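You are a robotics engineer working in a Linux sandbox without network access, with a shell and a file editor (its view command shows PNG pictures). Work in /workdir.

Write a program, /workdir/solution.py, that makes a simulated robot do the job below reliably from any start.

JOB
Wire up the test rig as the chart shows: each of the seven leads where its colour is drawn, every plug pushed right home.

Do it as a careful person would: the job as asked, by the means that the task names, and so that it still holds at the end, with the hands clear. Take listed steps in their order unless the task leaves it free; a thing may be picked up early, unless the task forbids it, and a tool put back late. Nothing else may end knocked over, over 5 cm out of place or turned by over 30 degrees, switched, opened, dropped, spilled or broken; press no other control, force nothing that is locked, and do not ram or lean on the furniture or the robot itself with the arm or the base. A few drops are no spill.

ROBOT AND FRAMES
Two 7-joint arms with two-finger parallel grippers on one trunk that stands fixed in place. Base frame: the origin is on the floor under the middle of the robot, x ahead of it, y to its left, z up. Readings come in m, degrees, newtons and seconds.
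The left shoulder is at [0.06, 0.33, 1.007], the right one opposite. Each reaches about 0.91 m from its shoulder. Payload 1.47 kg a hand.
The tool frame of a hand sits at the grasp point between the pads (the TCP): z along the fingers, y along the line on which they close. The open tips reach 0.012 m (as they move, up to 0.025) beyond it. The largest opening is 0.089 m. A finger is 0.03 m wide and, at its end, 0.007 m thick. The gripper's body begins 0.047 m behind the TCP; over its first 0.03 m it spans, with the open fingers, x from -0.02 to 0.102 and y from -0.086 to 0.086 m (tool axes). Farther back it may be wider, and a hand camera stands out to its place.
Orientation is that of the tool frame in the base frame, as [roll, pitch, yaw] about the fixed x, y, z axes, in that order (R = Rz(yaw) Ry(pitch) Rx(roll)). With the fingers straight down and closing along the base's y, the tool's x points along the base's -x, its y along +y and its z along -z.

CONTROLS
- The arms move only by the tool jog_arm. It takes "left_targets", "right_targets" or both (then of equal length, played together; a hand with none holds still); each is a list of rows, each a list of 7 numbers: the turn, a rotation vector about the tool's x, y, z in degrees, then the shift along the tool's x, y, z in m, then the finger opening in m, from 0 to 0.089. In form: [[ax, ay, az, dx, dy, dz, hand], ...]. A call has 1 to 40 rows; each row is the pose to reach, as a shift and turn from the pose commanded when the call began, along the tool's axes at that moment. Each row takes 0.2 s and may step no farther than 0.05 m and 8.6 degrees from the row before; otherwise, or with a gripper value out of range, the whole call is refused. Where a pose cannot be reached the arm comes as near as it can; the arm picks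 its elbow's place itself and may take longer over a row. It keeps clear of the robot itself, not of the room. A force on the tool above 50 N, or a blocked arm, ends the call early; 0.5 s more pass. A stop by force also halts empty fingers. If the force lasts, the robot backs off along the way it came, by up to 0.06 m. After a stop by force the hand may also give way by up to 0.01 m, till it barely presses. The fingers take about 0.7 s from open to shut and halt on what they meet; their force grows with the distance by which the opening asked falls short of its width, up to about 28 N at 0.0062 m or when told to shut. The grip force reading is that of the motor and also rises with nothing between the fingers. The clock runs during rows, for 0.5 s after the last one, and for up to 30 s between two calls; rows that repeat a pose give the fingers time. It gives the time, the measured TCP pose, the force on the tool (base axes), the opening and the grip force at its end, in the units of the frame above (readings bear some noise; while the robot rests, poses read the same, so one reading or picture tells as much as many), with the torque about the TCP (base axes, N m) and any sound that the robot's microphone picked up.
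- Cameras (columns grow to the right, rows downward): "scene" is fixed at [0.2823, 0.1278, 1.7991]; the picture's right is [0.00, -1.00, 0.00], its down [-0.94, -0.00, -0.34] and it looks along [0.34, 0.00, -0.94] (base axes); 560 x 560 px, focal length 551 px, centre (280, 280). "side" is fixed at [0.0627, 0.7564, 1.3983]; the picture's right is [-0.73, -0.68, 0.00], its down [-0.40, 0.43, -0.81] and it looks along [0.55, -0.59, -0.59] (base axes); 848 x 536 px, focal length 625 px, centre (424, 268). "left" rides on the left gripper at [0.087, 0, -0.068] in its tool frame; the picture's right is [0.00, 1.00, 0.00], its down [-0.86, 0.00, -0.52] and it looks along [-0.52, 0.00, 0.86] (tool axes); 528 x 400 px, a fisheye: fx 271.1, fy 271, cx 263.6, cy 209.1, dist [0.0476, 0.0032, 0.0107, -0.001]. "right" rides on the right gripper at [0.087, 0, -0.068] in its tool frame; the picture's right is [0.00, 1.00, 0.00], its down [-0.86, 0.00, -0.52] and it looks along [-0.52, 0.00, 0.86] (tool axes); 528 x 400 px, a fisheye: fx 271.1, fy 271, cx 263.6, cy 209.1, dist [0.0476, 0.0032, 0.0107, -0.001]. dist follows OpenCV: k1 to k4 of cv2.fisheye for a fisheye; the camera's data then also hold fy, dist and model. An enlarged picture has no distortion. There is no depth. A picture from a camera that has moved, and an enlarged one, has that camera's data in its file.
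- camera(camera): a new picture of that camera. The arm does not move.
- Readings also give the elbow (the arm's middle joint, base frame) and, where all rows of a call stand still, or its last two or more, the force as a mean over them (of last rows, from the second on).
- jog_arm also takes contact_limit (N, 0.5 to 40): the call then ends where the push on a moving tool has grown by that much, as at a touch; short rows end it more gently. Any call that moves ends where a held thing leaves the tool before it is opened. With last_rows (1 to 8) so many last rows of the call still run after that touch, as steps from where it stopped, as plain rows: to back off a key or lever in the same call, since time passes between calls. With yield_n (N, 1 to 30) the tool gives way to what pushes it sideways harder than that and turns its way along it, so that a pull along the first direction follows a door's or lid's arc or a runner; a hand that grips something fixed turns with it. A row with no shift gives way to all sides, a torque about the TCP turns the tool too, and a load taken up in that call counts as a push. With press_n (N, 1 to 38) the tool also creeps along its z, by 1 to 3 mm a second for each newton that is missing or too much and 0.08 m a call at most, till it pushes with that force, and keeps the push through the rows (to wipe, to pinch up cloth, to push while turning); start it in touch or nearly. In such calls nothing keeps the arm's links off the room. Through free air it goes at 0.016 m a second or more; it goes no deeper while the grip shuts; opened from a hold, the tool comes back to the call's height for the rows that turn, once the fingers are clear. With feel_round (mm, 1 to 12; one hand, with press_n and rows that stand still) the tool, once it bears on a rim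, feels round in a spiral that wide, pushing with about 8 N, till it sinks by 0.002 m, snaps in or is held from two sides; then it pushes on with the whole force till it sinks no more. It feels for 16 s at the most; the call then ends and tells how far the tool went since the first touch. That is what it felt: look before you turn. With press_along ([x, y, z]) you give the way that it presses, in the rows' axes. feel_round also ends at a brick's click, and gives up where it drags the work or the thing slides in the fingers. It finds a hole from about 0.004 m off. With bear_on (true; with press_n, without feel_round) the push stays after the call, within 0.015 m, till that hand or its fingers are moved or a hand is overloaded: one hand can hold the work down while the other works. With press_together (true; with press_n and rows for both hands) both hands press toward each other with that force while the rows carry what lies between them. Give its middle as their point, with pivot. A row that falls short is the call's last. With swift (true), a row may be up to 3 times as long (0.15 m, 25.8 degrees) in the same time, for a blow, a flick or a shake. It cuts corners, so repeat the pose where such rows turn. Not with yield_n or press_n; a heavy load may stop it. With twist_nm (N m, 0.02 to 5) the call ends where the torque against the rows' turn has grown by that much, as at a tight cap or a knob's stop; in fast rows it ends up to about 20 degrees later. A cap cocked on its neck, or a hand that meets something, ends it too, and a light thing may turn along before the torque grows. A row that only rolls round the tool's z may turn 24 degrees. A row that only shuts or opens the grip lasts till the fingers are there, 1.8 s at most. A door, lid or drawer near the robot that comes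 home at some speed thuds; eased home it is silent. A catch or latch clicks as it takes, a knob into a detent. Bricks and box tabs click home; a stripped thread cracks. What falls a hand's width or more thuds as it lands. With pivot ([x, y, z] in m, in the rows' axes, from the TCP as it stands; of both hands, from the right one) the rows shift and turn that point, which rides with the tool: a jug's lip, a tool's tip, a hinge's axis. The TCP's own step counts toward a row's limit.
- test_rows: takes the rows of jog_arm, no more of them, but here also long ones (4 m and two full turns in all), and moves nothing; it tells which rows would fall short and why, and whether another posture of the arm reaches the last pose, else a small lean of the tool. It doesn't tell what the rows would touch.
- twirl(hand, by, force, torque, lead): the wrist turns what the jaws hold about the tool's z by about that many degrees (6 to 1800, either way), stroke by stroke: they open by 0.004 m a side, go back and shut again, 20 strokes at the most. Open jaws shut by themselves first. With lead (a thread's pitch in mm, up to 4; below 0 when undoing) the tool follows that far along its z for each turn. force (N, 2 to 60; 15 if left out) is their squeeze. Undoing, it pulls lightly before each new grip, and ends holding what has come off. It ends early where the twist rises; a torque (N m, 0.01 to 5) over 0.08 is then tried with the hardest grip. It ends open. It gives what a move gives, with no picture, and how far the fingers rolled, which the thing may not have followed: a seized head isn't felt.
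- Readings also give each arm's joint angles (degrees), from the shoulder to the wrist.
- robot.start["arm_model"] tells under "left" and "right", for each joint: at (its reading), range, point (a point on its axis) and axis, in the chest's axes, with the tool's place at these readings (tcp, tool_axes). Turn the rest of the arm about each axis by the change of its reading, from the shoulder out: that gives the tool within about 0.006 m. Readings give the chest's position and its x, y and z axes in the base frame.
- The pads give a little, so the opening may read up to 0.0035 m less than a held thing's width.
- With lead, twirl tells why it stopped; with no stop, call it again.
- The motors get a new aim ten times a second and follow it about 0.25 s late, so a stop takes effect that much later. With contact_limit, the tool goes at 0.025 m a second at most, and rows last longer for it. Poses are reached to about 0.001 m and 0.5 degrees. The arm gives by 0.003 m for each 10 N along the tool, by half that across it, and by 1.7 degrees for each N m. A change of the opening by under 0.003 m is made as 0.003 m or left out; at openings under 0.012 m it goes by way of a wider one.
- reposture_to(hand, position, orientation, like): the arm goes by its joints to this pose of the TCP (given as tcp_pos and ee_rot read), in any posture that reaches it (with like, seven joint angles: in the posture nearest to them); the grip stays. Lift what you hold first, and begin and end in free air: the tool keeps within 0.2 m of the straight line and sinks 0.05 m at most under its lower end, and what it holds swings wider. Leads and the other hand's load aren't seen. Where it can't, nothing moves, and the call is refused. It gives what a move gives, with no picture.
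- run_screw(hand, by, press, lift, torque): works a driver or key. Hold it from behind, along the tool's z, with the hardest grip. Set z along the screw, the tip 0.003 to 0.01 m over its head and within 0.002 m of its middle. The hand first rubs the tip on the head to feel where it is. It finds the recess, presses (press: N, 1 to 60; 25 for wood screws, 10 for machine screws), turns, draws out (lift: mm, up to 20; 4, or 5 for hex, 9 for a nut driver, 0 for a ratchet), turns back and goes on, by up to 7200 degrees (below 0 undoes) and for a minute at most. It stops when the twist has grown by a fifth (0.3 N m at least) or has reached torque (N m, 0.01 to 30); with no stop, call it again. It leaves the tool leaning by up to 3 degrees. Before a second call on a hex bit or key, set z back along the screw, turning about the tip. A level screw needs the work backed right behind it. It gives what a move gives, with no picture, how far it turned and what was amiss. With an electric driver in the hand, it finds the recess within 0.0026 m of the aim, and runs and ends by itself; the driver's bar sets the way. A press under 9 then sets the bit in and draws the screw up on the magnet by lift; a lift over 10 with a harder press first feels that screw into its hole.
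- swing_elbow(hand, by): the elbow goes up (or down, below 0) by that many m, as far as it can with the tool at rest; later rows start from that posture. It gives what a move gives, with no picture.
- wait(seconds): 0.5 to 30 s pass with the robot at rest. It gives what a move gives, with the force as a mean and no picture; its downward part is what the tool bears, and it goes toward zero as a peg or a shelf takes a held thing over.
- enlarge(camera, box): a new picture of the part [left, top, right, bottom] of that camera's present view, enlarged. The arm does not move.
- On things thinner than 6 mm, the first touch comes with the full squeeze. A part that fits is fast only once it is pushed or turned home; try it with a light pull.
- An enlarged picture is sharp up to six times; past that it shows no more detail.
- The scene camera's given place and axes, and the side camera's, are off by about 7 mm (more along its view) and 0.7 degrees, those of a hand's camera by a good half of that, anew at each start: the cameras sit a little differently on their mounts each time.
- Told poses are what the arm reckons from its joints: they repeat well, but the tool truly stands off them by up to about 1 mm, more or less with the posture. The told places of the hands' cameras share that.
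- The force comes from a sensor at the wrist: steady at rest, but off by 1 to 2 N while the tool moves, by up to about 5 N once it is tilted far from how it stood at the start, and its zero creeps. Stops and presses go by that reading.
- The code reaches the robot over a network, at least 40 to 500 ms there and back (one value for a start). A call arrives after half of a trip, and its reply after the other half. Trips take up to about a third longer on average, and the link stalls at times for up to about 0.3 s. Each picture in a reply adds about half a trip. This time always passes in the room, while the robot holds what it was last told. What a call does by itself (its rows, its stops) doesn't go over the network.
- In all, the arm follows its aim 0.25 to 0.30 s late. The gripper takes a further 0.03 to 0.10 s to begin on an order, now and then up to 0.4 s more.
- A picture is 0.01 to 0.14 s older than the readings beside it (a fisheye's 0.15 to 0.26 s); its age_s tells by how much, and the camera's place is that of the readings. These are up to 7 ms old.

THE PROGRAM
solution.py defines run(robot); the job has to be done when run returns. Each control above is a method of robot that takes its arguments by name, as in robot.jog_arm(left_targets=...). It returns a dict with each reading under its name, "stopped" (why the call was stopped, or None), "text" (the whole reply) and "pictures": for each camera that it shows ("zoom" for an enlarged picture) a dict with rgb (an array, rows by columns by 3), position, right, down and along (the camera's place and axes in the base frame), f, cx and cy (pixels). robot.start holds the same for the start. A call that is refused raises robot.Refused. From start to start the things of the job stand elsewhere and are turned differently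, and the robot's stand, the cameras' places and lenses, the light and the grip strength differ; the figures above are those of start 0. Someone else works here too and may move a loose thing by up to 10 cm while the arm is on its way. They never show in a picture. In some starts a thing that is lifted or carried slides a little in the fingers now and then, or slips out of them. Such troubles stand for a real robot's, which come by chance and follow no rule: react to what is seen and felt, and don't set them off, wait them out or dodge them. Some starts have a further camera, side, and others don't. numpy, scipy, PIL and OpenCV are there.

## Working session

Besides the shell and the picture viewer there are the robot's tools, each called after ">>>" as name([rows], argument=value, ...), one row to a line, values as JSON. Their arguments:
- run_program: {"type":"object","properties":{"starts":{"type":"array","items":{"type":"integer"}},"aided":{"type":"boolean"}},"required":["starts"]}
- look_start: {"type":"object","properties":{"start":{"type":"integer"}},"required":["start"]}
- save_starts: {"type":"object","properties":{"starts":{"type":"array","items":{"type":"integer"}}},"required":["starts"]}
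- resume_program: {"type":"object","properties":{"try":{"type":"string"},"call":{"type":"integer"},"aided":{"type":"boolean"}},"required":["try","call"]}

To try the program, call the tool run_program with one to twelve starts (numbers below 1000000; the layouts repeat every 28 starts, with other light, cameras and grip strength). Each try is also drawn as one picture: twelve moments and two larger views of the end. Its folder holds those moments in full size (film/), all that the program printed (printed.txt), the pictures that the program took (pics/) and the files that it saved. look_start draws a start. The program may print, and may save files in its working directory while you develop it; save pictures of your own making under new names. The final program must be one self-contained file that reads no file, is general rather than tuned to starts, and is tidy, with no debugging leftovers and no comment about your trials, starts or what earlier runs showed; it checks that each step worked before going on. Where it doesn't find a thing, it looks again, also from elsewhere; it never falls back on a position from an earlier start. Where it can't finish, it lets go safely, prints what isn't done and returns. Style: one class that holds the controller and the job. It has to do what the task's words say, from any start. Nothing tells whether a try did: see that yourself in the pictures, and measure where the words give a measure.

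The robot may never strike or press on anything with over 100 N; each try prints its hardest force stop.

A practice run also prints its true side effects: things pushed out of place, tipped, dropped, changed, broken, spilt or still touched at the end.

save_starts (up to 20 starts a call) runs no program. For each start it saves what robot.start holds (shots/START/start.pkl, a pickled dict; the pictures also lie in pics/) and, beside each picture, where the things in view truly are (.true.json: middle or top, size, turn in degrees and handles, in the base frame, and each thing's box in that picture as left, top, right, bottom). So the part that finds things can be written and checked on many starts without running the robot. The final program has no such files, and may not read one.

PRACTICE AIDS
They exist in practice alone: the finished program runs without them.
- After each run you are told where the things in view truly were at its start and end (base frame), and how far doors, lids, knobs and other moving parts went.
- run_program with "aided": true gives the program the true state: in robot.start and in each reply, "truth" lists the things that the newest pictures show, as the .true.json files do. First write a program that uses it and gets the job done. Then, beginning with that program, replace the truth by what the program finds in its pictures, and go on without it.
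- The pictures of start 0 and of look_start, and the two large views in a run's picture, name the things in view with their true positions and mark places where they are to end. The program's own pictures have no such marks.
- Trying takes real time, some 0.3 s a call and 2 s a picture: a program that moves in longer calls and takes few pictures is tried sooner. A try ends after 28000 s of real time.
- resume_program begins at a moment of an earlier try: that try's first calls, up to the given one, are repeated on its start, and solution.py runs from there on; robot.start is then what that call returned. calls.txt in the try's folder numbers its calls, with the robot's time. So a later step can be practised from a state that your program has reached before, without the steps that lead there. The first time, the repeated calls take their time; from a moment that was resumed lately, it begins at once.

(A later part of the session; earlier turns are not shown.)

```bash
cd /workdir && sed -n 420,800p dev/main.py
```

```text
        for index, pose in enumerate(poses[:2] + poses[:12:2]):
            if index == 2:
                self.rest(hand)
            if self.can_follow(hand, self.route(hand, self.pose(hand), pose, OPEN)):
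                self.travel(hand, pose)
                return True
        return False

    # ---------------------------------------------------------------- finding the rig

    @staticmethod
    def drawing(face, x, y):
        """What a face of the rig looks like at a grid of points."""
        x0, x1, y0, y1, _, colour = FACES[face]
        dark, metal, red, wood = (38, 38, 40), (150, 150, 150), (190, 45, 40), (140, 105, 60)
        image = np.full(x.shape + (3,), wood, np.float32)
        image[(x > x0) & (x < x1) & (y > y0) & (y < y1)] = colour
        for name, (owner, sx, sy, kind) in SOCKETS.items():
            if owner != face:
                continue
            radius = np.hypot(x - sx, y - sy)
            if kind == "banana":
                image[(radius > 0.005) & (radius < 0.00875)] = red if name in RED_RINGS else dark
                image[radius < 0.0023] = dark
            elif kind == "barrel":
                image[radius < 0.0035] = dark
            else:
                deep, wide = (0.0027, 0.0065) if kind == "A" else (0.0017, 0.0046)
                beyond = np.maximum(abs(x - sx) - deep, abs(y - sy) - wide)
                image[beyond < 0.0008] = metal
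                image[beyond < 0] = dark
        return image

    def guess_rig(self, pictures):
        """Moves the frame to where the faces match these pictures best."""
        step, reach, best = 0.003, 75, (-np.inf,)
        weights = np.float32([0.12, 1, 1])
        for yaw in range(-16, 17, 4):
            turn = Rotation.from_euler("z", yaw, degrees=True).as_matrix()
            score = 0
            for face, picture in product(("jig", "hub", "supply", "meter"), pictures):
                x0, x1, y0, y1, top, _ = FACES[face]
                x, y = mesh(x0 - 0.012, x1 + 0.012, y0 - 0.012, y1 + 0.012, step)
                pattern = cv2.GaussianBlur(shades(self.drawing(face, x, y)) * weights, (0, 0), 0.8)
                x, y = mesh(x[0, 0] - reach * step, x[-1, 0] + reach * step,
                            y[0, 0] - reach * step, y[0, -1] + reach * step, step)
                image = shades(sample(self.placed(picture), points(x, y, top) @ turn.T)) * weights
                match = cv2.matchTemplate(image, pattern, cv2.TM_CCOEFF_NORMED)
                score = score + cv2.dilate(match, np.ones((3, 3)))
            if score.max() > best[0]:
                best = score.max(), np.unravel_index(score.argmax(), score.shape), turn
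        _, cell, turn = best
        self.axes = self.axes @ turn
        self.origin = self.origin + self.axes @ [*(np.array(cell) - reach) * step, 0]

    def spot_socket(self, picture, name, reach):
        """The pixel at which a socket shows within reach of its expected place, or None."""
        face, sx, sy, _ = SOCKETS[name]
        step = 0.00025
        deep = 0.004 if "phone" in name else 0.011
        pattern = self.drawing(face, *mesh(sx - deep, sx + deep, sy - 0.011, sy + 0.011, step))
        x, y = mesh(-deep - reach, deep + reach, -0.011 - reach, 0.011 + reach, step)
        match = cv2.matchTemplate(sample(picture, points(x, y, 0) + self.sockets[name]),
                                  cv2.GaussianBlur(pattern, (0, 0), 2), cv2.TM_CCOEFF_NORMED)
        if match.max() < 0.7:
            return None
        shift = np.array(np.unravel_index(match.argmax(), match.shape)) * step - reach
        return project(picture, self.sockets[name] + [*shift, 0])

    def fit_rig(self, pictures, reach):
        """Fits the rig's place and the cameras' mounts to the sockets; tells if they agree."""
        sightings = []
        for picture in pictures:
            placed = self.placed(picture)
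            pixels = {name: self.spot_socket(placed, name, reach) for name in SOCKETS}
            pixels = {name: pixel for name, pixel in pixels.items() if pixel is not None}
            if len(pixels) >= 3:
                sightings.append((picture, np.array([self.sockets[name] for name in pixels]),
                                  np.array(list(pixels.values()))))
        if not sightings:
            return False
        origin, axes = self.origin, self.axes

        def misses(values):
            self.origin = origin + values[:3]
            self.axes = axes @ Rotation.from_rotvec(values[3] * UP).as_matrix()
            self.mount = {"left": values[4:10], "right": values[10:]}
            errors = [(project(self.placed(picture), places) - pixels).ravel() / picture["f"] / 0.002
                      for picture, places, pixels in sightings]
            priors = values[4:] / np.tile([0.002] * 3 + [0.004] * 3, 2)
            level = np.full(30, (self.origin[2] - TABLE_HEIGHT) / 0.0015)
            return np.concatenate([*errors, priors, level])

        guess = np.concatenate([np.zeros(4), self.mount["left"], self.mount["right"]])
        errors = misses(least_squares(misses, guess, loss="soft_l1", x_scale=0.001).x)
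        counts = [sum(len(places) for picture, places, _ in sightings if picture["hand"] == hand)
                  for hand in {picture["hand"] for picture in pictures}]
        return min(counts) >= 15 and np.median(abs(errors)) < 1.2

    def survey(self):
        """Finds the rig and calibrates both hand cameras on it."""
        first = [dict(self.lens[hand], hand=hand) for hand in SIDE]
        for hand in SIDE:
            self.rest(hand)
        middle = np.array([0.06, -0.09, 0.05])
        self.guess_rig(first)
        for attempt in range(3):
            pictures = []
            for hand, side in SIDE.items():
                way = self.origin + middle - self.joints[hand][0]
                bearing = np.degrees(np.arctan2(way[1], way[0])) * side
                for yaw, leans in ((-165, (-16, -28)), (-150, (12, 2, -8, -20, -35)), (-110, (8, -4, -16, -28)),
                                   (-75, (-12, -24)), (-35, (18, 8, 30, 42)), (10, (45, 55))):
                    yaws = [side * (bearing + yaw + 12 * attempt + more) for more in (0, 15, -15)]
                    if self.aim(hand, middle, 0.31, yaws, leans):
                        pictures.append(self.photograph(hand, middle, 0.19))
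                self.rest(hand)
            if attempt:
                self.guess_rig(pictures)
            if [self.fit_rig(pictures, reach) for reach in (0.014, 0.006, 0.003)][-1]:
                return
            self.mount = {hand: np.zeros(6) for hand in SIDE}
        raise RuntimeError("the rig was not found")

    # ---------------------------------------------------------------- finding plugs

    def hidden(self, eye, where, pose, gap):
        """Which of these points the fingers of a hand in that pose hide from an eye."""
        axes = attitude(pose)
        rays = ((where - eye) @ axes).astype(np.float32) + 1e-9
        eye, hidden = (eye - pose[:3]) @ axes, False
        for box in self.hand_boxes(gap)[:6]:
            one, other = ((side - eye).astype(np.float32) / rays for side in box.T)
            enter, leave = np.minimum(one, other).max(-1), np.maximum(one, other).min(-1)
            hidden = hidden | (np.maximum(enter, 0) < np.minimum(leave, 1))
        return hidden

    def view(self, picture, middle, radius, step):
        """A grid on the ground, and how much each point of it looks like each lead's colour."""
        picture = self.placed(picture)
        x, y = mesh(middle[0] - radius, middle[0] + radius, middle[1] - radius, middle[1] + radius, step)
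        ground = self.height(self.ground, x, y)
        where = points(x, y, np.maximum(ground, 0) + 0.008)
        rgb = sample(picture, where)
        shade = shades(rgb)
        shade[..., 1:] = cv2.GaussianBlur(shade[..., 1:], (0, 0), 1.0)
        shown = (rgb.sum(-1) > 0) & (ground >= 0) & (self.height(self.solid, x, y) < ground + 0.05)
        shown &= ~self.hidden(picture["position"], where, picture["pose"], picture["gap"])
        sight = picture["position"] - where
        for rise in np.arange(0.002, 0.15, 0.006):
            back = sight[..., :2] * rise / sight[..., 2:]
            shown &= self.height(self.ground, x + back[..., 0], y + back[..., 1]) < where[..., 2] + rise
        bare = shown & (ground == 0) & (shade[..., 0] > np.percentile(shade[..., 0], 90) - 0.9)
        table = np.median(shade[bare if bare.sum() > 100 else slice(None)].reshape(-1, 3), axis=0)
        bare &= abs(shade - table)[..., 1:].max(-1) < 0.3
        skip = round(0.004 / step)
        coarse = np.where(bare[..., None], shade, table)[::skip, ::skip]
        shade -= cv2.resize(ndimage.median_filter(coarse, (13, 13, 1), mode="reflect"), x.shape[::-1])
        light, tint = shade[..., 0], shade[..., 1:]
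        strength, coolness = np.linalg.norm(tint, axis=-1), tint[..., 1] - tint[..., 0]
        maps = {}
        for colour, wanted in TINTS.items():
            share = tint @ wanted / np.dot(wanted, wanted)
            agreement = share * np.linalg.norm(wanted) / (strength + 1e-6)
            maps[colour] = ramp(share, 0.25, 0.6) * ramp(agreement, 0.82, 0.92)
        plain = ramp(strength, 0.32, 0.22) * (ground < 0.02)
        maps["black"] = plain * ramp(light, -0.35, -0.7) * ramp(coolness, -0.01, 0.07)
        maps["white"] = plain * ramp(light, 0.08, 0.24)
        maps["grey"] = (plain * ramp(coolness, 0.045, 0.12)
                        * ramp(light, -0.75, -0.55) * ramp(light, 0.25, 0.12))
        return dict(x=x, y=y, step=step,
                    maps={colour: (like * shown).astype(np.float32) for colour, like in maps.items()})

    @staticmethod
    @lru_cache(None)
    def plug_pattern(kind, yaw, step):
        """Weights that reward a plug's body and tail, and punish its colour all round it."""
        width, _, length, tip = PLUGS[kind]
        grid = points(*mesh(-0.04, 0.04, -0.04, 0.04, step), 0)
        along, across = (grid @ direction for direction in heading(yaw))
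        across, end, side = abs(across), length / 2, width / 2

        def patch(back, front, inner, outer):
            inside = (ramp(along - back, -step / 2, step / 2) * ramp(front - along, -step / 2, step / 2)
                      * ramp(outer - across, -step / 2, step / 2) * (across >= inner))
            return inside / inside.sum()

        return (patch(-end, end, 0, side)
                - 0.6 * patch(-end, end, side + 0.0005, side + 0.004)
                - 0.25 * patch(end, end + 0.004, 0, side + 0.002)
                - 0.2 * patch(-end - 0.005, -end, 0.004, side + 0.002)
                + 0.25 * patch(-end - 0.016, -end, 0, 0.002)
                - 0.2 * patch(end + tip, end + tip + 0.008, 0, 0.004)).astype(np.float32)

    def detect(self, view, colour, kinds, yaws):
        """The loose plugs of a colour that a view shows, best first."""
        x, y, like = view["x"], view["y"], view["maps"][colour]
        best = np.full(like.shape, -np.inf)
        choice = np.zeros(like.shape, int)
        choices = list(product(kinds, yaws))
        for index, (kind, yaw) in enumerate(choices):
            score = cv2.filter2D(like, -1, self.plug_pattern(kind, yaw, view["step"]),
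                                 borderType=cv2.BORDER_CONSTANT)
            choice[score > best] = index
            best = np.maximum(best, score)
        for name in self.filled:
            best[np.hypot(x - self.sockets[name][0], y - self.sockets[name][1]) < 0.02] = -np.inf
        plugs = []
        while len(plugs) < 5 and best.max() > 0.45:
            cell = np.unravel_index(best.argmax(), best.shape)
            kind, yaw = choices[choice[cell]]
            place = np.array([x[cell], y[cell], max(self.height(self.ground, x[cell], y[cell]), 0)])
            plugs.append(dict(colour=colour, kind=kind, place=place, yaw=yaw, score=best[cell], view=view))
            along, across = ((points(x, y, 0) - place) @ way for way in heading(yaw))
            best[(along > -0.032) & (along < 0.025) & (abs(across) < 0.011)] = -np.inf
        return plugs

    def find_plugs(self, hand, colour, kinds, wanted):
        """Searches the hand's side of the table, then looks at the likeliest plugs from close by.

        Returns the wide view, and the plugs of the wanted kind that a close view shows.
        """
        side, first = SIDE[hand], None
        shapes = [shape for shape in PLUGS if shape.split()[0] in kinds]
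        for x, y, yaw in ((0.02, 0.32, -60), (0.05, 0.19, -100), (0.03, 0.03, -30), (0.1, 0.38, 0)):
            target = np.array([x, MIDDLE + side * y, 0])
            if not self.aim(hand, target, 0.33, [side * (yaw + more) for more in (0, 30, -30)]):
                continue
            wide = self.view(self.photograph(hand), target, 0.24, 0.001)
            first = first or wide
            guesses = self.detect(wide, colour, shapes, range(0, 360, 10))
            guesses.sort(key=lambda plug: 0.3 * (plug["place"][2] > 0.02) - plug["score"]
                         - 0.15 * (plug["kind"] == wanted))
            doubtful = []
            for guess in guesses[:3]:
                plugs = [plug for plug in self.look_closely(hand, shapes, guess)
                         if plug["kind"] == wanted or plug["kind"].endswith("on edge")]
                if plugs and plugs[0]["score"] > 0.85:
                    return first, [plug for plug in plugs if plug["score"] > 0.85]
                doubtful += [plug for plug in plugs if plug["score"] > 0.68]
            if doubtful:
                return first, [max(doubtful, key=lambda plug: plug["score"])]
        return first, []

    def look_closely(self, hand, shapes, guess):
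        """The plugs that a close picture shows round the place of a guessed one."""
        side, place = SIDE[hand], guess["place"]
        yaw = np.clip(side * self.hand_yaw(hand, guess["yaw"]), -120, 40)
        if not self.aim(hand, place, 0.2, [side * (yaw + more) for more in (0, -25, 25, -55, 55)]):
            return []
        view = self.view(self.photograph(hand, place, 0.085), place, 0.08, 0.0005)
        return [plug for plug in self.detect(view, guess["colour"], shapes, range(0, 360, 4))
                if np.linalg.norm(plug["place"] - place) < 0.05]

    @staticmethod
    def lookup(view, image, spots):
        rows, columns = (np.rint((spots[..., axis] - view[name][0, 0]) / view["step"]).astype(int)
                         .clip(0, len(image) - 1) for axis, name in enumerate("xy"))
        return image[rows, columns]

    def litter(self, view, plug):
        """How high cables and plugs, other than this plug, lie at each point of a view."""
        def disc(size):
            return cv2.getStructuringElement(cv2.MORPH_ELLIPSE, (round(size / view["step"] / 2) * 2 + 1,) * 2)

        width, _, length = PLUGS[plug["kind"]][:3]
        along, across = (abs((points(view["x"], view["y"], 0) - plug["place"]) @ way)
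                         for way in heading(plug["yaw"]))
        beyond = np.maximum(along - length / 2, across - width / 2)
        own = view["maps"][plug["colour"]] > 0.5
        others = (np.max(list(view["maps"].values()), axis=0) > 0.5) & ~own
        own, others = (cv2.morphologyEx(mask.astype(np.uint8), cv2.MORPH_OPEN, disc(0.002))
                       for mask in (own & (beyond > 0.0015), others))
        thick = cv2.morphologyEx(own | others, cv2.MORPH_OPEN, disc(0.0075))
        crossing = cv2.dilate(others * (beyond < -0.002), disc(0.026)) & others
        return np.maximum((thick | crossing) * 0.012, (own | others) * 0.0045)

    def clutter(self, view, litter, place, yaw, kind):
        """The mean height of the litter in the room that the fingers need round a lying plug."""
        width, _, length, tip = PLUGS[kind]
        along, across = mesh(-length / 2 - 0.015, length / 2 + tip, -width / 2 - 0.015,
                             width / 2 + 0.015, 0.002)
        forward, sideways = heading(yaw)
        spots = place + along[..., None] * forward + across[..., None] * sideways
        return (self.lookup(view, litter, spots) * ((along > -length / 2) | (abs(across) > 0.007))).mean()

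    # ---------------------------------------------------------------- moving a plug that lies badly

    @staticmethod
    def hand_yaw(hand, yaw):
        """The same direction as a yaw within the range of a hand."""
        return SIDE[hand] * ((SIDE[hand] * yaw + 240) % 360 - 240)

    def fits(self, hand, pose, gap, table):
        """Whether the hand can come down into a pose."""
        return (self.in_reach(hand, pose) and self.in_reach(hand, raised(pose, 0.06))
                and self.clearance(raised(pose, 0.002), self.outline(gap), table) > 0)

    def rests_on(self, plug, litter, pose, gap):
        """How far above a pose the fingers would come to rest on litter, and how much they meet."""
        spots = self.outline(gap, 4, 0.003) @ attitude(pose).T + pose[:3]
        depths = self.lookup(plug["view"], litter, spots) + plug["place"][2] - spots[:, 2]
        return max(depths.max(), 0), (depths > 0.001).sum()

    def steep_grips(self, hand, plug):
        """Costs, poses and openings with which the hand can take a plug from above."""
        width, thickness = PLUGS[plug["kind"]][:2]
        forward, sideways = heading(plug["yaw"])
        table, litter, grips = self.obstacles(), self.litter(plug["view"], plug), []
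        for flip, (lean, ahead), roll, shift, (room, aside) in product(
                (0, 180), ((-20, 0.007), (-8, 0.013), (8, 0.017), (20, 0.021), (35, 0.023)),
                (0, -10, 10, -20, 20), (0, 0.007, -0.007),
                ((0.01, 0), (0.01, 0.0025), (0.01, -0.0025), (0.005, 0))):
            yaw, gap = self.hand_yaw(hand, plug["yaw"] + flip), width + room
            place = plug["place"] + shift * forward + aside * sideways - ahead * heading(yaw)[0]
            pose = np.array([*place, yaw, lean, roll])
            pose[2] -= (self.outline(gap) @ attitude(pose)[2]).min()
            height, amount = self.rests_on(plug, litter, pose, gap)
            higher = height + ((gap + width) / 2 + 0.007) * np.sin(np.radians(abs(roll)))
            if higher < thickness - 0.003 and self.fits(hand, pose, gap, table):
                caught = self.rests_on(plug, litter, pose, width + 0.003)[1]
                grips.append((flip / 300 + abs(lean) / 80 + abs(roll) / 10 + abs(shift) * 70
                              + abs(aside) * 100 + (0.01 - room) * 100 + height * 200
                              + np.sqrt(amount + caught) / 5, pose, gap))
        return sorted(grips, key=lambda grip: grip[0])

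    def free_places(self, hand, plug, wide, tether):
        """Costs, places and turns by which a plug would come to lie in the open."""
        side, kind, places = SIDE[hand], plug["kind"], []
        litter = self.litter(wide, plug)
        litter[(wide["maps"][plug["colour"]] > 0.5) & (litter < 0.01)] *= 0.3
        for x, y, turn in product(np.arange(-0.105, 0.06, 0.015), np.arange(0.205, 0.47, 0.015),
                                  (0, -30, 30, -60, 60)):
            place, yaw = np.array([x, MIDDLE + side * y, 0]), plug["yaw"] + turn
            way, tail = place - plug["place"], place - 0.05 * heading(yaw)[0]
            if np.linalg.norm(way) > 0.025:
                places.append((abs(turn) / 60 + np.linalg.norm(way) * 4 + max(-way @ heading(yaw)[0], 0) * 8
                               + 5000 * self.clutter(wide, litter, place, yaw, kind)
                               + ramp(y, 0.25, 0.2) + 0.4 * ramp(x, -0.085, -0.105) + ramp(x, 0, 0.1)
                               + 15 * max(np.linalg.norm(tail - tether) - 0.24, 0), place, turn))
        table, good = self.obstacles(), []
        for cost, place, turn in sorted(places, key=lambda choice: choice[0]):
            slants = [self.slant_pose(hand, dict(plug, place=place, yaw=plug["yaw"] + turn + more), 0.028)
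                      for more in (0, -15, 15)]
            if len(good) < 30 and all(self.fits(hand, slant, 0.03, table) for slant in slants):
                good.append((cost, place, turn))
        return good

    def shift(self, hand, plug, wide, tether):
        """Carries a plug to a free place; False if the hand has no way to do so."""
        width, thickness = PLUGS[plug["kind"]][:2]
        table, plans = self.obstacles(), []
        for (cost, grip, gap), (more, place, turn) in product(
                self.steep_grips(hand, plug)[:20], self.free_places(hand, plug, wide, tether)):
            spin = Rotation.from_euler("z", turn, degrees=True)
            put = np.array([*place + spin.apply(grip[:3] - plug["place"]), grip[3] + turn, *grip[4:]])
            if self.fits(hand, put, gap, table):
                plans.append((cost + more, grip, gap, put, plug["yaw"] + turn))
        plans.sort(key=lambda plan: plan[0])
        for _, grip, gap, put, yaw in plans[:2] + plans[2::max(len(plans) // 8, 1)]:
            if self.can_follow(hand, [raised(grip, 0.06), grip, raised(put, 0.04), put]):
                break
        else:
            return False
        met = self.reach_for(hand, grip, gap, thickness - 0.003)
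        if self.fingers(hand, 0) < 0.0025:
            raise RuntimeError("the fingers shut on nothing")
        lead_in = raised(put, 0.02 + met) - [*0.03 * heading(yaw)[0], 0, 0, 0]
        lift = max(0.025 - self.clearance(pose, self.outline(width), table) + pose[2]
                   for pose in np.linspace(grip, lead_in, 15))
        self.go(hand, *[raised(pose, lift - pose[2]) for pose in (grip, lead_in)], lead_in,
                raised(put, 0.012 + met), step=0.03)
        self.touch_down(hand, put)
        self.let_go(hand)
        return True

    def nudge(self, hand, plug):
        """Drags a plug with the shut fingers on its back: away from a wall, or over onto its flat.

        False if the hand has no way to do so.
        """
```

```bash
cd /workdir && sed -n 800,1170p dev/main.py; cat dev/dbg.py
```

```text
        """
        kind, place = plug["kind"], plug["place"]
        forward, sideways = heading(plug["yaw"])
        table, litter, ways, drags = self.obstacles(), self.litter(plug["view"], plug), [], []
        body = np.array([along * forward + across * sideways
                         for along in (-0.012, 0.012, 0.028) for across in (-0.002, 0.002)])
        for angle in (-90, 90) if kind.endswith("on edge") else range(-120, 121, 30):
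            way = 0.035 * heading(plug["yaw"] + angle)[0]
            x, y, _ = (place + body[:, None] + np.linspace(0.3 * way, way, 5)).T
            if ((self.height(self.ground, x, y) <= place[2]) & (self.height(self.ground, x, y) >= 0)).all():
                x, y, _ = (place + way + body[:, None] + 0.025 * np.array([sideways, -sideways])).T
                ways.append((abs(angle) / 150 + 3 * (self.height(self.ground, x, y) > 0).mean()
                             + 1000 * self.clutter(plug["view"], litter, place + way, plug["yaw"], kind), way))
        for (cost, way), turn, lean, roll, aside in product(
                ways, (0, 90, 180, 270), (0, -15, 15), (0, -12, 12), (0, 0.35, -0.35, 0.7, -0.7)):
            pose = np.array([0, 0, 0, self.hand_yaw(hand, plug["yaw"] + turn), lean, roll], float)
            spots = self.outline(0) @ attitude(pose).T
            sole = spots[spots[:, 2] < spots[:, 2].min() + 0.0005]
            offset = aside * max(np.ptp(sole @ sideways) / 2, 0.004)
            pose[:3] = place + offset * sideways + PLUGS[kind][1] * UP - sole.mean(0)
            end = pose + [*way, 0, 0, 0]
            if self.fits(hand, pose, 0, table) and self.fits(hand, end, 0, table):
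                drags.append((cost + abs(lean) / 40 + abs(roll) / 20 + abs(aside) + abs(pose[3]) / 500
                              + np.sqrt(self.rests_on(plug, litter, raised(pose, -0.002), 0)[1]) / 3, pose, end))
        for _, pose, end in sorted(drags, key=lambda drag: drag[0])[:30:3]:
            if self.can_follow(hand, [raised(pose, 0.06), pose, end]):
                self.travel(hand, raised(pose, 0.02), 0)
                met = self.touch_down(hand, pose, -0.006)
                self.call("jog_arm", **self.rows(hand, self.steps(hand, [raised(end, met)], 0.002, 7)),
                          press_n=3, press_along=(-attitude(pose)[2]).tolist())
                self.go(hand, raised(self.pose(hand), 0.05))
                return True
        return False

    # ---------------------------------------------------------------- measuring a plug in the fingers

    @staticmethod
    def silhouette(kind, roll, slope, step):
        """Masks of the body and of the whole of an upright plug, with its tip in their middle."""
        width, thickness, length, tip = PLUGS[kind]
        turn = Rotation.from_euler("z", roll, degrees=True)
        body = turn.apply(list(product((-thickness / 2, thickness / 2), (-width / 2, width / 2),
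                                       (tip, tip + length))))
        rim = np.array([heading(yaw)[0] for yaw in range(0, 360, 30)])
        metal = turn.apply(rim * (*TIPS[kind][::-1], 0) / 2)
        parts = [body, np.vstack([metal + 0.001 * UP, metal + tip * UP]),
                 np.vstack([0.0037 * rim + (tip + length) * UP, 0.0028 * rim + (tip + length + 0.008) * UP])]
        size = np.rint(np.array([0.016, 0.064]) / step).astype(int)
        mask, masks = np.zeros(2 * size + 1, np.uint8), []
        for part in parts:
            flat = (part[:, ::2] - part[:, 1:2] * slope) / step + size
            cv2.fillConvexPoly(mask, cv2.convexHull(np.rint(flat[:, ::-1]).astype(np.int32)), 1)
            masks.append(mask.astype(np.float32))
        return masks[0], masks[-1]

    def fit_held(self, picture, pose, gap, colour, kind, rolls, reach):
        """The score, lean, tip and roll of the plug whose outline fits a picture of the fingers best."""
        step, eye, fits = 0.00025, picture["position"], []
        u, v = mesh(-0.036, 0.022, -reach - 0.013, 0.025, step)
        table = np.median(shades(picture["rgb"][len(picture["rgb"]) // 2::4, ::4].astype(float)), axis=(0, 1))
        wanted = np.array(TINTS.get(colour, (-0.07, 0.15)))
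        for pitch in range(-24, 31, 2):
            axes = attitude(pose) @ attitude([0, 0, 0, 0, 90 - SLANT - pitch, 0]).T
            plane = pose[:3] + points(u, 0, v) @ axes.T
            sight = (pose[:3] - 0.02 * UP - eye) @ axes
            image = cv2.GaussianBlur(shades(sample(picture, plane)), (0, 0), 1.2)
            near, both = (self.hidden(eye, eye + far * (plane[::4, ::4] - eye), pose, gap).astype(np.uint8)
                          for far in (1, 2))
            disc = np.ones((3, 3), np.uint8)
            blind = cv2.dilate(near, disc) | cv2.morphologyEx(both, cv2.MORPH_GRADIENT, disc)
            shown = 1 - blind.repeat(4, 0).repeat(4, 1)[:len(u), :len(u.T)]
            light, tint = image[..., 0] - table[0], image[..., 1:] - table[1:]
            like = ramp(np.linalg.norm(tint - wanted, axis=-1) / (0.2 + 0.45 * np.linalg.norm(wanted)), 1, 0.5)
            unlike = ((1 - like * (ramp(light, -0.3, -0.7) if colour == "black" else 1)) * shown).astype(np.float32)
            edges = []
            for axis, window in enumerate(((13, 1), (1, 7))):
                change = np.linalg.norm(cv2.blur(np.gradient(image, axis=axis), window), axis=-1)
                edges.append(((change / (change + 0.012) - 0.4) * shown).astype(np.float32))
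            for roll in rolls:
                body, whole = self.silhouette(kind, roll, sight[::2] / sight[1], step)
                score = sum(cv2.filter2D(edge, -1, np.maximum(*(abs(np.gradient(mask, axis=axis))
                                                                for mask in (body, whole))),
                                         borderType=cv2.BORDER_CONSTANT) for axis, edge in enumerate(edges))
                score -= cv2.filter2D(unlike, -1, body * step / 0.006, borderType=cv2.BORDER_CONSTANT)
                score[(u < -0.016) | (u > 0.002) | (abs(v + reach) > 0.009)] = -np.inf
                cell = np.unravel_index(score.argmax(), score.shape)
                fits.append((score[cell] * step - 0.00015 * abs(pitch), 90 - SLANT - pitch, np.array([u[cell], 0, v[cell]]), roll))
        return max(fits, key=lambda fit: fit[0])

    def gauge(self, hand, socket, behind):
        """Shows the held plug to the other hand's camera, and tells how it sits in the fingers.

        That is the lean at which it hangs upright, the way from the toe to its tip, and its roll.
        """
        side, kind = SIDE[hand], SOCKETS[socket][3]
        self.travel(hand, self.station(0.53, 0.1 * side, 0.2, -12 * side, 90 - SLANT), 0)
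        pose, gap = self.pose(hand), self.state[hand + "_finger_gap"]
        rolls = self.rolls(hand, kind)
        if not rolls:
            raise RuntimeError("the plug has slipped")
        picture = self.placed(self.photograph(OTHER[hand], pose[:3] - 0.02 * UP, 0.055))
        return self.fit_held(picture, pose, gap, COLOURS[socket], kind, rolls, behind + PLUGS[kind][3])[1:]

    def rolls(self, hand, kind):
        """How a plug may be rolled between the fingers, going by their opening."""
        width, thickness = PLUGS[kind][:2]
        gap, corner = self.state[hand + "_finger_gap"], np.degrees(np.arctan2(thickness, width))
        for across, rolls in ((width, [0]), (thickness, [90]), (np.hypot(width, thickness), [corner, -corner])):
            if abs(gap - across) < 0.0012:
                return rolls
        return []

    # ---------------------------------------------------------------- plugging in

    def slant_pose(self, hand, plug, behind):
        """The pose that grips a lying plug to push it in, with the toe that far behind its front."""
        toe = plug["place"] + (PLUGS[plug["kind"]][2] / 2 - behind) * heading(plug["yaw"])[0]
        return np.array([*toe, self.hand_yaw(hand, plug["yaw"]), -SLANT, 0])

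    def socket_pose(self, hand, socket, lean, tip, roll):
        """The pose in which the tip of a held plug touches a socket, or None if there is no room."""
        width, thickness, _, length = PLUGS[SOCKETS[socket][3]]
        table, outline = self.obstacles(), self.outline(thickness if roll == 90 else width)
        for yaw in (0, 15, -15, 30, -30, 45, -45) if width == thickness else (-roll, 180 - roll):
            toe = self.sockets[socket] - Rotation.from_euler("z", yaw, degrees=True).apply(tip)
            pose = np.array([*toe, yaw, lean, 0])
            if (abs(yaw) <= 90 and self.in_reach(hand, pose, 0.015)
                    and self.clearance(raised(pose, 0.003 - length), outline, table) > 0):
                return pose
        return None

    def reach_for(self, hand, pose, gap, highest):
        """Lowers the open fingers round a plug; returns how far above the pose they come to rest."""
        self.travel(hand, raised(pose, 0.025), gap)
        met = self.touch_down(hand, pose)
        if met > highest:
            raise RuntimeError("something lies under the fingers")
        return met

    def square_up(self, hand, kind, slant):
        """Grips a plug anew from the side till it no longer jams corner to corner."""
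        width = PLUGS[kind][0]
        for roll in (12, -12):
            if len(self.rolls(hand, kind)) < 2:
                return
            askew = slant + [*0.008 * heading(slant[3])[0], 0, 0, roll]
            self.fingers(hand, width + 0.01)
            self.go(hand, raised(slant, 0.007), raised(askew, 0.009))
            self.touch_down(hand, raised(askew, 0.003))
            self.fingers(hand, self.fingers(hand, 0) + 0.0015)
            self.go(hand, raised(slant, 0.004))
            self.touch_down(hand, slant)
            self.fingers(hand, 0)

    def let_go(self, hand):
        self.fingers(hand, max(self.state[hand + "_finger_gap"], 0.012) + 0.008)
        self.move(hand, raised(self.pose(hand), 0.05))

    def shove(self, hand, *shifts):
        """Shifts the gripping hand on from its last aim; returns the force that it then meets."""
        axes = attitude(self.pose(hand))
        rows = [[0, 0, 0, *(shift @ axes).tolist(), 0] for shift in (*shifts, shifts[-1])]
        self.call("jog_arm", **{hand + "_targets": rows})
        return self.force(hand)

    def force(self, hand):
        return np.array(self.state[hand + "_wrist_force"]) @ self.axes

    def plumb(self, hand):
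        """The way to aim for a push straight down, since the arm creeps forward under load."""
        return 0.25 * heading(self.pose(hand)[3])[0] - UP

    def bear_down(self, hand, zero, rim, limit):
        """Pushes harder step by step till the plug snaps in or plainly bears on the rim.

        Returns how far it sank in the last step.
        """
        sunk = 0
        for _ in range(16):
            force, height = self.force(hand) - zero, self.pose(hand)[2]
            if force[2] > (13 if self.snapped else limit) or force[2] > 9 and rim - height < 0.0011:
                break
            snapped = self.snapped
            step = self.plumb(hand) if force[2] > 1.5 else -UP
            self.shove(hand, 0.0025 * step + 0.0003 * force * (1 - UP))
            sunk = height - self.pose(hand)[2] + sunk * snapped
        return sunk

    def ease_off(self, hand):
        self.move(hand, raised(self.pose(hand), -0.003), step=0.001, contact_limit=1)

    def peck(self, hand, mouth, kind):
        """Feels for the hole by setting the tip down here and there, never dragging it.

        Returns the force reading in free air and the height of the rim once the tip has sunk in.
        """
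        self.move(hand, raised(mouth, 0.005), step=0.008)
        zero = self.force(hand)
        self.move(hand, raised(mouth, -0.004), step=0.001, contact_limit=2)
        start = self.pose(hand)
        rim, aim, plumb = max(start[2], mouth[2] - 0.002), np.zeros(3), self.plumb(hand)
        spacing = 0.0016 if kind in ("banana", "barrel") else 0.0009
        spots = sorted(([spacing * (x + y % 2 / 2), spacing * 0.87 * y, 0] for x in range(-4, 5) for y in range(-3, 4)),
                       key=lambda spot: np.hypot(spot[0], 1.2 * spot[1]))
        for index, spot in enumerate(spots[:13]):
            spot = spot + (rim - start[2]) * UP
            way = [spot + 0.003 * plumb, spot + 0.0055 * plumb]
            if index:
                free = aim - 0.0055 * plumb
                way = [free, free + 0.003 * UP, spot + 0.003 * UP, spot + 0.002 * UP, spot + 0.0007 * UP, spot] + way
            self.shove(hand, *(point - aim for point in way))
            aim, height = way[-1], self.pose(hand)[2]
            rim = max(rim, height) if index else rim
            if rim - height > 0.0006:
                return zero, rim
        return zero, None

    def push_in(self, hand, socket, mouth):
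        """Pushes the gripped plug home from over its socket; tells whether it snapped in."""
        place, kind = self.sockets[socket], SOCKETS[socket][3]
        forward, sideways = heading(mouth[3])
        self.snapped = False
        aim = mouth + [*np.mean(self.misses[hand], axis=0), 0, 0, 0, 0]
        self.travel(hand, raised(aim, 0.03), 0)
        zero, rim = self.peck(hand, aim, kind)
        sunk = 0 if rim is None else self.bear_down(hand, zero, rim, 21)
        self.ease_off(hand)
        pose = self.pose(hand)
        if self.snapped:
            self.misses[hand].append((pose - mouth)[:2])
        elif rim is None or rim - pose[2] < PLUGS[kind][3] - 0.0035:
            return False
        toe = place - 0.011 * forward + 0.032 * UP + ((pose[:3] - place) @ sideways) * sideways
        firm = np.array([*toe, mouth[3], 90 - SLANT, 0])
        self.fingers(hand, self.state[hand + "_finger_gap"] + 0.004)
        self.move(hand, firm, step=0.005)
        self.fingers(hand, 0)
        self.bear_down(hand, zero, np.inf, 23)
        self.ease_off(hand)
        if self.snapped:
            self.filled[socket] = firm
        return self.snapped

    @staticmethod
    def way_out(pose):
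        """Poses that draw the hand off a standing plug and out from under its cable."""
        back = heading(pose[3])[0]
        return [pose + [*out * back + up * UP, 0, lean, 0]
                for out, up, lean in ((0.028, 0.015, -10), (0.065, 0.125, -35))]

    def deliver(self, hand, socket, slant, behind):
        """Plugs in what the hand holds; if that fails, lays it down in the given pose."""
        trouble = "the plug did not go in"
        try:
            for _ in range(3):
                mouth = self.socket_pose(hand, socket, *self.gauge(hand, socket, behind))
                if mouth is None:
                    raise RuntimeError("the plug sits badly in the fingers")
                if self.push_in(hand, socket, mouth):
                    break
                self.move(hand, raised(self.pose(hand), 0.03), step=0.005)
        except RuntimeError as error:
            trouble = str(error)
        if socket in self.filled:
            self.fingers(hand, self.state[hand + "_finger_gap"] + 0.007)
            self.go(hand, *self.way_out(self.pose(hand)), step=0.02)
            return
        if self.state[hand + "_finger_gap"] > 0.001:
            self.travel(hand, raised(slant, 0.04) - [*0.02 * heading(slant[3])[0], 0, 0, 0], 0)
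            self.go(hand, raised(slant, 0.025))
            self.touch_down(hand, slant)
        raise RuntimeError(trouble)

    def take(self, hand, plug, socket):
        """Grips a plug where it lies and plugs it in; False if there is no room for that."""
        kind, (_, thickness, _, tip) = SOCKETS[socket][3], PLUGS[plug["kind"]]
        roll = 0 if plug["kind"] == kind else 90
        behind = 0.022 if "phone" in socket and not roll else 0.028
        slant, gap = self.slant_pose(hand, plug, behind), PLUGS[kind][0] + 0.01
        litter, lowest = self.litter(plug["view"], plug), PLUGS[kind][1] - 0.007
        if not (plug["kind"].split()[0] == kind and self.fits(hand, slant, gap, self.obstacles())
                and self.socket_pose(hand, socket, 90 - SLANT, [-thickness / 2, 0, -behind - tip], roll) is not None
                and all(self.rests_on(plug, litter, slant, opening)[0] < lowest
                        for opening in (gap - 0.006, gap + 0.002))
                and self.can_follow(hand, [raised(slant, 0.06), slant, raised(slant, 0.1)])):
            return False
        met = self.reach_for(hand, slant, gap, thickness - 0.0055)
        self.fingers(hand, 0)
        self.square_up(hand, kind, raised(slant, met))
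        if not self.rolls(hand, kind):
            raise RuntimeError("the fingers do not hold the plug alone")
        self.deliver(hand, socket, slant, behind)
        return True

    def lay_anew(self, hand, socket):
        """Pulls a plug, hoists its lead, lays the far end out on the table and plugs it in again."""
        side, pose, kind = SIDE[hand], self.filled[socket], SOCKETS[socket][3]
        near, far = self.way_out(pose)
        self.travel(hand, far, PLUGS[kind][0] + 0.01)
        self.go(hand, near, pose, step=0.02)
        self.fingers(hand, 0)
        if not self.rolls(hand, kind):
            self.fingers(hand, PLUGS[kind][0] + 0.01)
            self.go(hand, near, far, step=0.02)
            raise RuntimeError("the plug could not be gripped in its socket")
        del self.filled[socket]
        self.move(hand, raised(pose, 0.03), step=0.005)
        high = self.station(0.53, pose[1] - MIDDLE, 0.5, 0, 90 - SLANT)
        out = np.array([-0.02, MIDDLE + 0.36 * side, 0.5, 0, 30, 0])
        if not self.move(hand, raised(pose, 0.15), high, out, step=0.01, contact_limit=7):
            self.move(hand, raised(out, -0.22), step=0.02)
        self.deliver(hand, socket, np.array([-0.04, MIDDLE + 0.3 * side, 0, -30 * side, -SLANT, 0]), 0.032)

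    # ---------------------------------------------------------------- the job

    def attempt(self, hand, what, action, *arguments):
        """Runs a step; where it fails, says so and frees the hand."""
        try:
            return action(hand, *arguments)
        except (RuntimeError, self.robot.Refused) as trouble:
            print(f"{what}: {trouble}")
            self.let_go(hand)
            return True

    def work_on(self, hand, colour, sockets, socket, used):
        """Plugs in a loose end, or moves it if it lies badly; False if it is not to be found or had."""
        self.rest(hand)
        kinds = {SOCKETS[name][3] for name in sockets if name not in self.filled}
        tether = self.sockets[next((name for name in sockets if name in self.filled), socket)]
        wide, plugs = self.find_plugs(hand, colour, kinds, SOCKETS[socket][3])
        plugs.sort(key=lambda plug: (plug["kind"] not in kinds, SIDE[hand] * plug["place"][1]))
        means = {"take": lambda plug: self.take(hand, plug, socket),
                 "shift": lambda plug: self.shift(hand, plug, wide, tether),
                 "nudge": lambda plug: self.nudge(hand, plug)}
        order = ["take", "shift", "nudge"] if plugs and plugs[0]["kind"] in kinds else ["take", "nudge", "shift"]
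        for name, plug in product(sorted(order, key=lambda name: used[name] // 2), plugs):
            used[name] += 1
            if means[name](plug):
                return True
            used[name] -= 1
        return False

    def fill(self, hand, socket):
        """Gets the right plug into a socket, by one means after another."""
        colour = COLOURS[socket]
        sockets = LEADS[colour]
        for again in range(3):
            done = [name for name in sockets if name in self.filled]
            if again and len(done) == 1:
                self.attempt(hand, f"{colour} lead", self.lay_anew, done[0])
            used = Counter()
            for _ in range(6):
                if socket in self.filled:
                    return
                if not self.attempt(hand, f"{colour} to {socket}", self.work_on, colour, sockets, socket, used):
                    break

    def run(self):
        self.survey()
        for hand, side in SIDE.items():
            self.travel(OTHER[hand], self.station(0.6, -0.19 * side, 0.25, 90 * side, 65))
            for socket in ORDER[hand]:
                self.fill(hand, socket)
            for arm in SIDE:
                self.rest(arm)
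        missing = [name for name in SOCKETS if name not in self.filled]
        print("Not plugged in: " + ", ".join(missing) if missing else "All leads are plugged in.")


def run(robot):
    Wiring(robot).run()


import time as _time, pickle as _pickle, traceback as _tb, sys as _sys
def _callers(n=8):
    f=_sys._getframe(2); out=[]
    while f and len(out)<n: out.append(f.f_code.co_name); f=f.f_back
    return out
CAP=2400
SKIP=()
class Dbg(Wiring):
    def __init__(s, robot):
        s.f=open('log.txt','w'); s.n=0; s.k=0; s.t0=_time.time(); s.tag='survey'
        super().__init__(robot)
    def log(s,*a):
        with np.printoptions(precision=4,suppress=True,linewidth=200): print(*a,file=s.f,flush=True)
    def call(s,name,**kw):
        if _time.time()-s.t0>CAP: raise KeyError('time cap')
        who=[f for f in _callers() if f not in('move','go','call','travel','attempt')][:2]
        try: r=super().call(name,**kw)
        except Exception as e: s.log('  REFUSED',name,who,e); raise
        s.n+=1
        h=kw.get('hand') or kw.get('camera') or ('left' if 'left_targets' in kw else 'right')
        if name in('camera','enlarge') or h not in SIDE:
            s.truth=r.get('truth'); return r
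        p=s.pose(h)
        extra=[l for l in r['text'].split('\n') if not l.startswith(('clock','left_','right_','chest','left joints','right joints'))]
        s.log(f"  {s.n} t={r.get('clock'):.0f} {'<'.join(who)} {h[0]} [{p[0]*1e3:.1f} {p[1]*1e3:.1f} {p[2]*1e3:.1f} | {p[3]:.0f} {p[4]:.1f} {p[5]:.0f}] F={s.state[h+'_wrist_force']} gap={s.state[h+'_finger_gap']*1e3:.1f} q={[round(x) for x in s.state[h+'_joint angles']]}",*[e[:170] for e in extra if not e.startswith('stops so far')])
        return r
    def can_follow(s,hand,way):
        tr=s.robot.test_rows; txt=['refused']
        class R:
            Refused=s.robot.Refused
            def test_rows(_,**k):
                r=tr(**k); txt[0]=r['text']; return r
        real,s.robot=s.robot,R()
        try: ok=super().can_follow(hand,way)
        finally: s.robot=real
        s.n+=1
        if not ok: s.log('  cannot follow',np.round(way[-1],2),txt[0][txt[0].find('(row'):][:70])
        return ok
    def photograph(s,hand,about=None,radius=None,tag=None):
        p=super().photograph(hand,about,radius); s.k+=1
        tag=tag or _callers()[0]
        d={k:v for k,v in p.items() if k!='rgb'}
        d.update(origin=s.origin,rig_axes=s.axes,mount=s.mount[hand],about=about,job=s.tag,filled=set(s.filled),truth=getattr(s,'truth',None),png=cv2.imencode('.png',p['rgb'])[1])
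        _pickle.dump(d,open(f'p{s.k:03d}_{tag}.pkl','wb')); s.log(f'  pic {s.k} {tag}')
        return p
    def survey(s):
        super().survey(); s.log('RIG',s.origin,np.degrees(np.arctan2(s.axes[1,0],s.axes[0,0])),s.mount)
    def detect(s,*a):
        r=super().detect(*a)
        s.log('  detect',*[f"({p['place'][0]*1e3:.0f},{p['place'][1]*1e3:.0f},{p['place'][2]*1e3:.0f} {p['yaw']} {p['kind'][:3].replace(' o','e')} {p['score']:.2f})" for p in r]); return r
    def _m(s,name,hand,plug,*a):
        s.log('>>',name,plug['kind'],np.round(plug['place']*1e3),plug['yaw'])
        r=getattr(super(),name)(hand,plug,*a)
        if not r: s.log('   no way')
        return r
    def take(s,*a): return s._m('take',*a)
    def shift(s,*a): return s._m('shift',*a)
    def nudge(s,*a): return s._m('nudge',*a)
    def fill(s,hand,socket):
        if hand not in SKIP: return super().fill(hand,socket)
    def lay_anew(s,*a): s.log('>> lay_anew',a[1]); return super().lay_anew(*a)
    def work_on(s,hand,colour,sockets,socket,used):
        if s.tag!=(colour,socket) or not used:
            s.tag=(colour,socket); s.log('==',colour,socket,'call',s.n,'real',round(_time.time()-s.t0))
        _pickle.dump({k:v for k,v in s.__dict__.items() if k in('origin','axes','mount','gap','yaw','filled','joints','n','k','misses')},open(f'state_{s.n:04d}.pkl','wb'))
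        if not hasattr(s,'lensed'): s.lensed=1; _pickle.dump(s.lens,open('lens.pkl','wb'))
        return super().work_on(hand,colour,sockets,socket,used)
    def fit_held(s,picture,pose,gap,colour,kind,rolls,reach):
        _pickle.dump((pose,gap,kind,rolls,reach),open(f'p{s.k:03d}_gauge.arg','wb'))
        r=super().fit_held(picture,pose,gap,colour,kind,rolls,reach); tr=''
        c0=pose[:3]+attitude(pose)@attitude([0,0,0,0,r[1],0]).T@(r[2]+[0,0,(PLUGS[kind][2]+PLUGS[kind][3])/2])
        for x in s.truth or []:
            c=(np.array(x['centre'])-s.origin)@s.axes if 'plug' in x['name'] else 9
            if np.linalg.norm(c-pose[:3])<0.04: tr=f"true tilt {x['tilt']} err {np.round((c0-c)*1e3,1)}"
        s.log(f'  held {r[0]*1e3:.0f} lean {r[1]:.0f} tip {r[2][0]*1e3:.1f} {r[2][2]*1e3:.1f} roll {r[3]:.0f}',tr)
        return r
    def shove(s,hand,*a):
        lg=s.log; s.log=lambda *a:None; sn=s.snapped
        try: F=super().shove(hand,*a)
        finally: del s.log
        d=(s.pose(hand)[:3]-s.mouth[:3])*1e3; F0=F-s.zero
        s.trace.append((f"({d[0]:.1f},{d[1]:.1f})" if len(a)>1 else '')+f"{-d[2]:.1f}:{F0[2]:.0f}"+('*' if s.snapped and not sn else ''))
        return F
    def force(s,hand):
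        F=super().force(hand)
        if _callers()[0]=='peck': s.zero=F
        return F
    def push_in(s,hand,socket,mouth):
        s.mouth=mouth; s.trace=[]
        try: ok=super().push_in(hand,socket,mouth)
        finally: s.log('  PUSH',socket,'OK' if socket in s.filled else 'FAIL',' '.join(s.trace),'miss',np.round(s.misses[hand][-1]*1e3,1))
        return ok
    def ease_off(s,hand):
        s.trace.append('|'); return super().ease_off(hand)
_print=print
def print(*a,**k):
    if 'file' in k: return _print(*a,**k)
    _W.log('!!',*a)
    if str(a[0]).startswith(('Not plugged','All leads')): _print(*a)
def run(robot):
    global _W
    _W=w=Dbg(robot)
    try: w.run()
    except Exception: w.log(_tb.format_exc()); _print(_tb.format_exc()[-60:])
    w.log('END real',round(_time.time()-w.t0))
def _truth(w,h,pt=None):
    w.call('camera',camera=h); P=w.pose(h)[:3] if pt is None else pt
    for t in w.truth or []:
        c=(np.array(t['centre'])-w.origin)@w.axes if 'plug' in t['name'] else 9
        if np.linalg.norm(c-P)<0.035: return f"rel {np.round((c-P)*1e3,1)} z {t['centre'][2]} tilt {t['tilt']}"
def _heard(r): return ' '.join(l[7:] for l in r['text'].split('\n') if l.startswith('heard'))
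def _went(r): return ' '.join(l[l.find('['):] for l in r['text'].split('\n') if 'went' in l)
```

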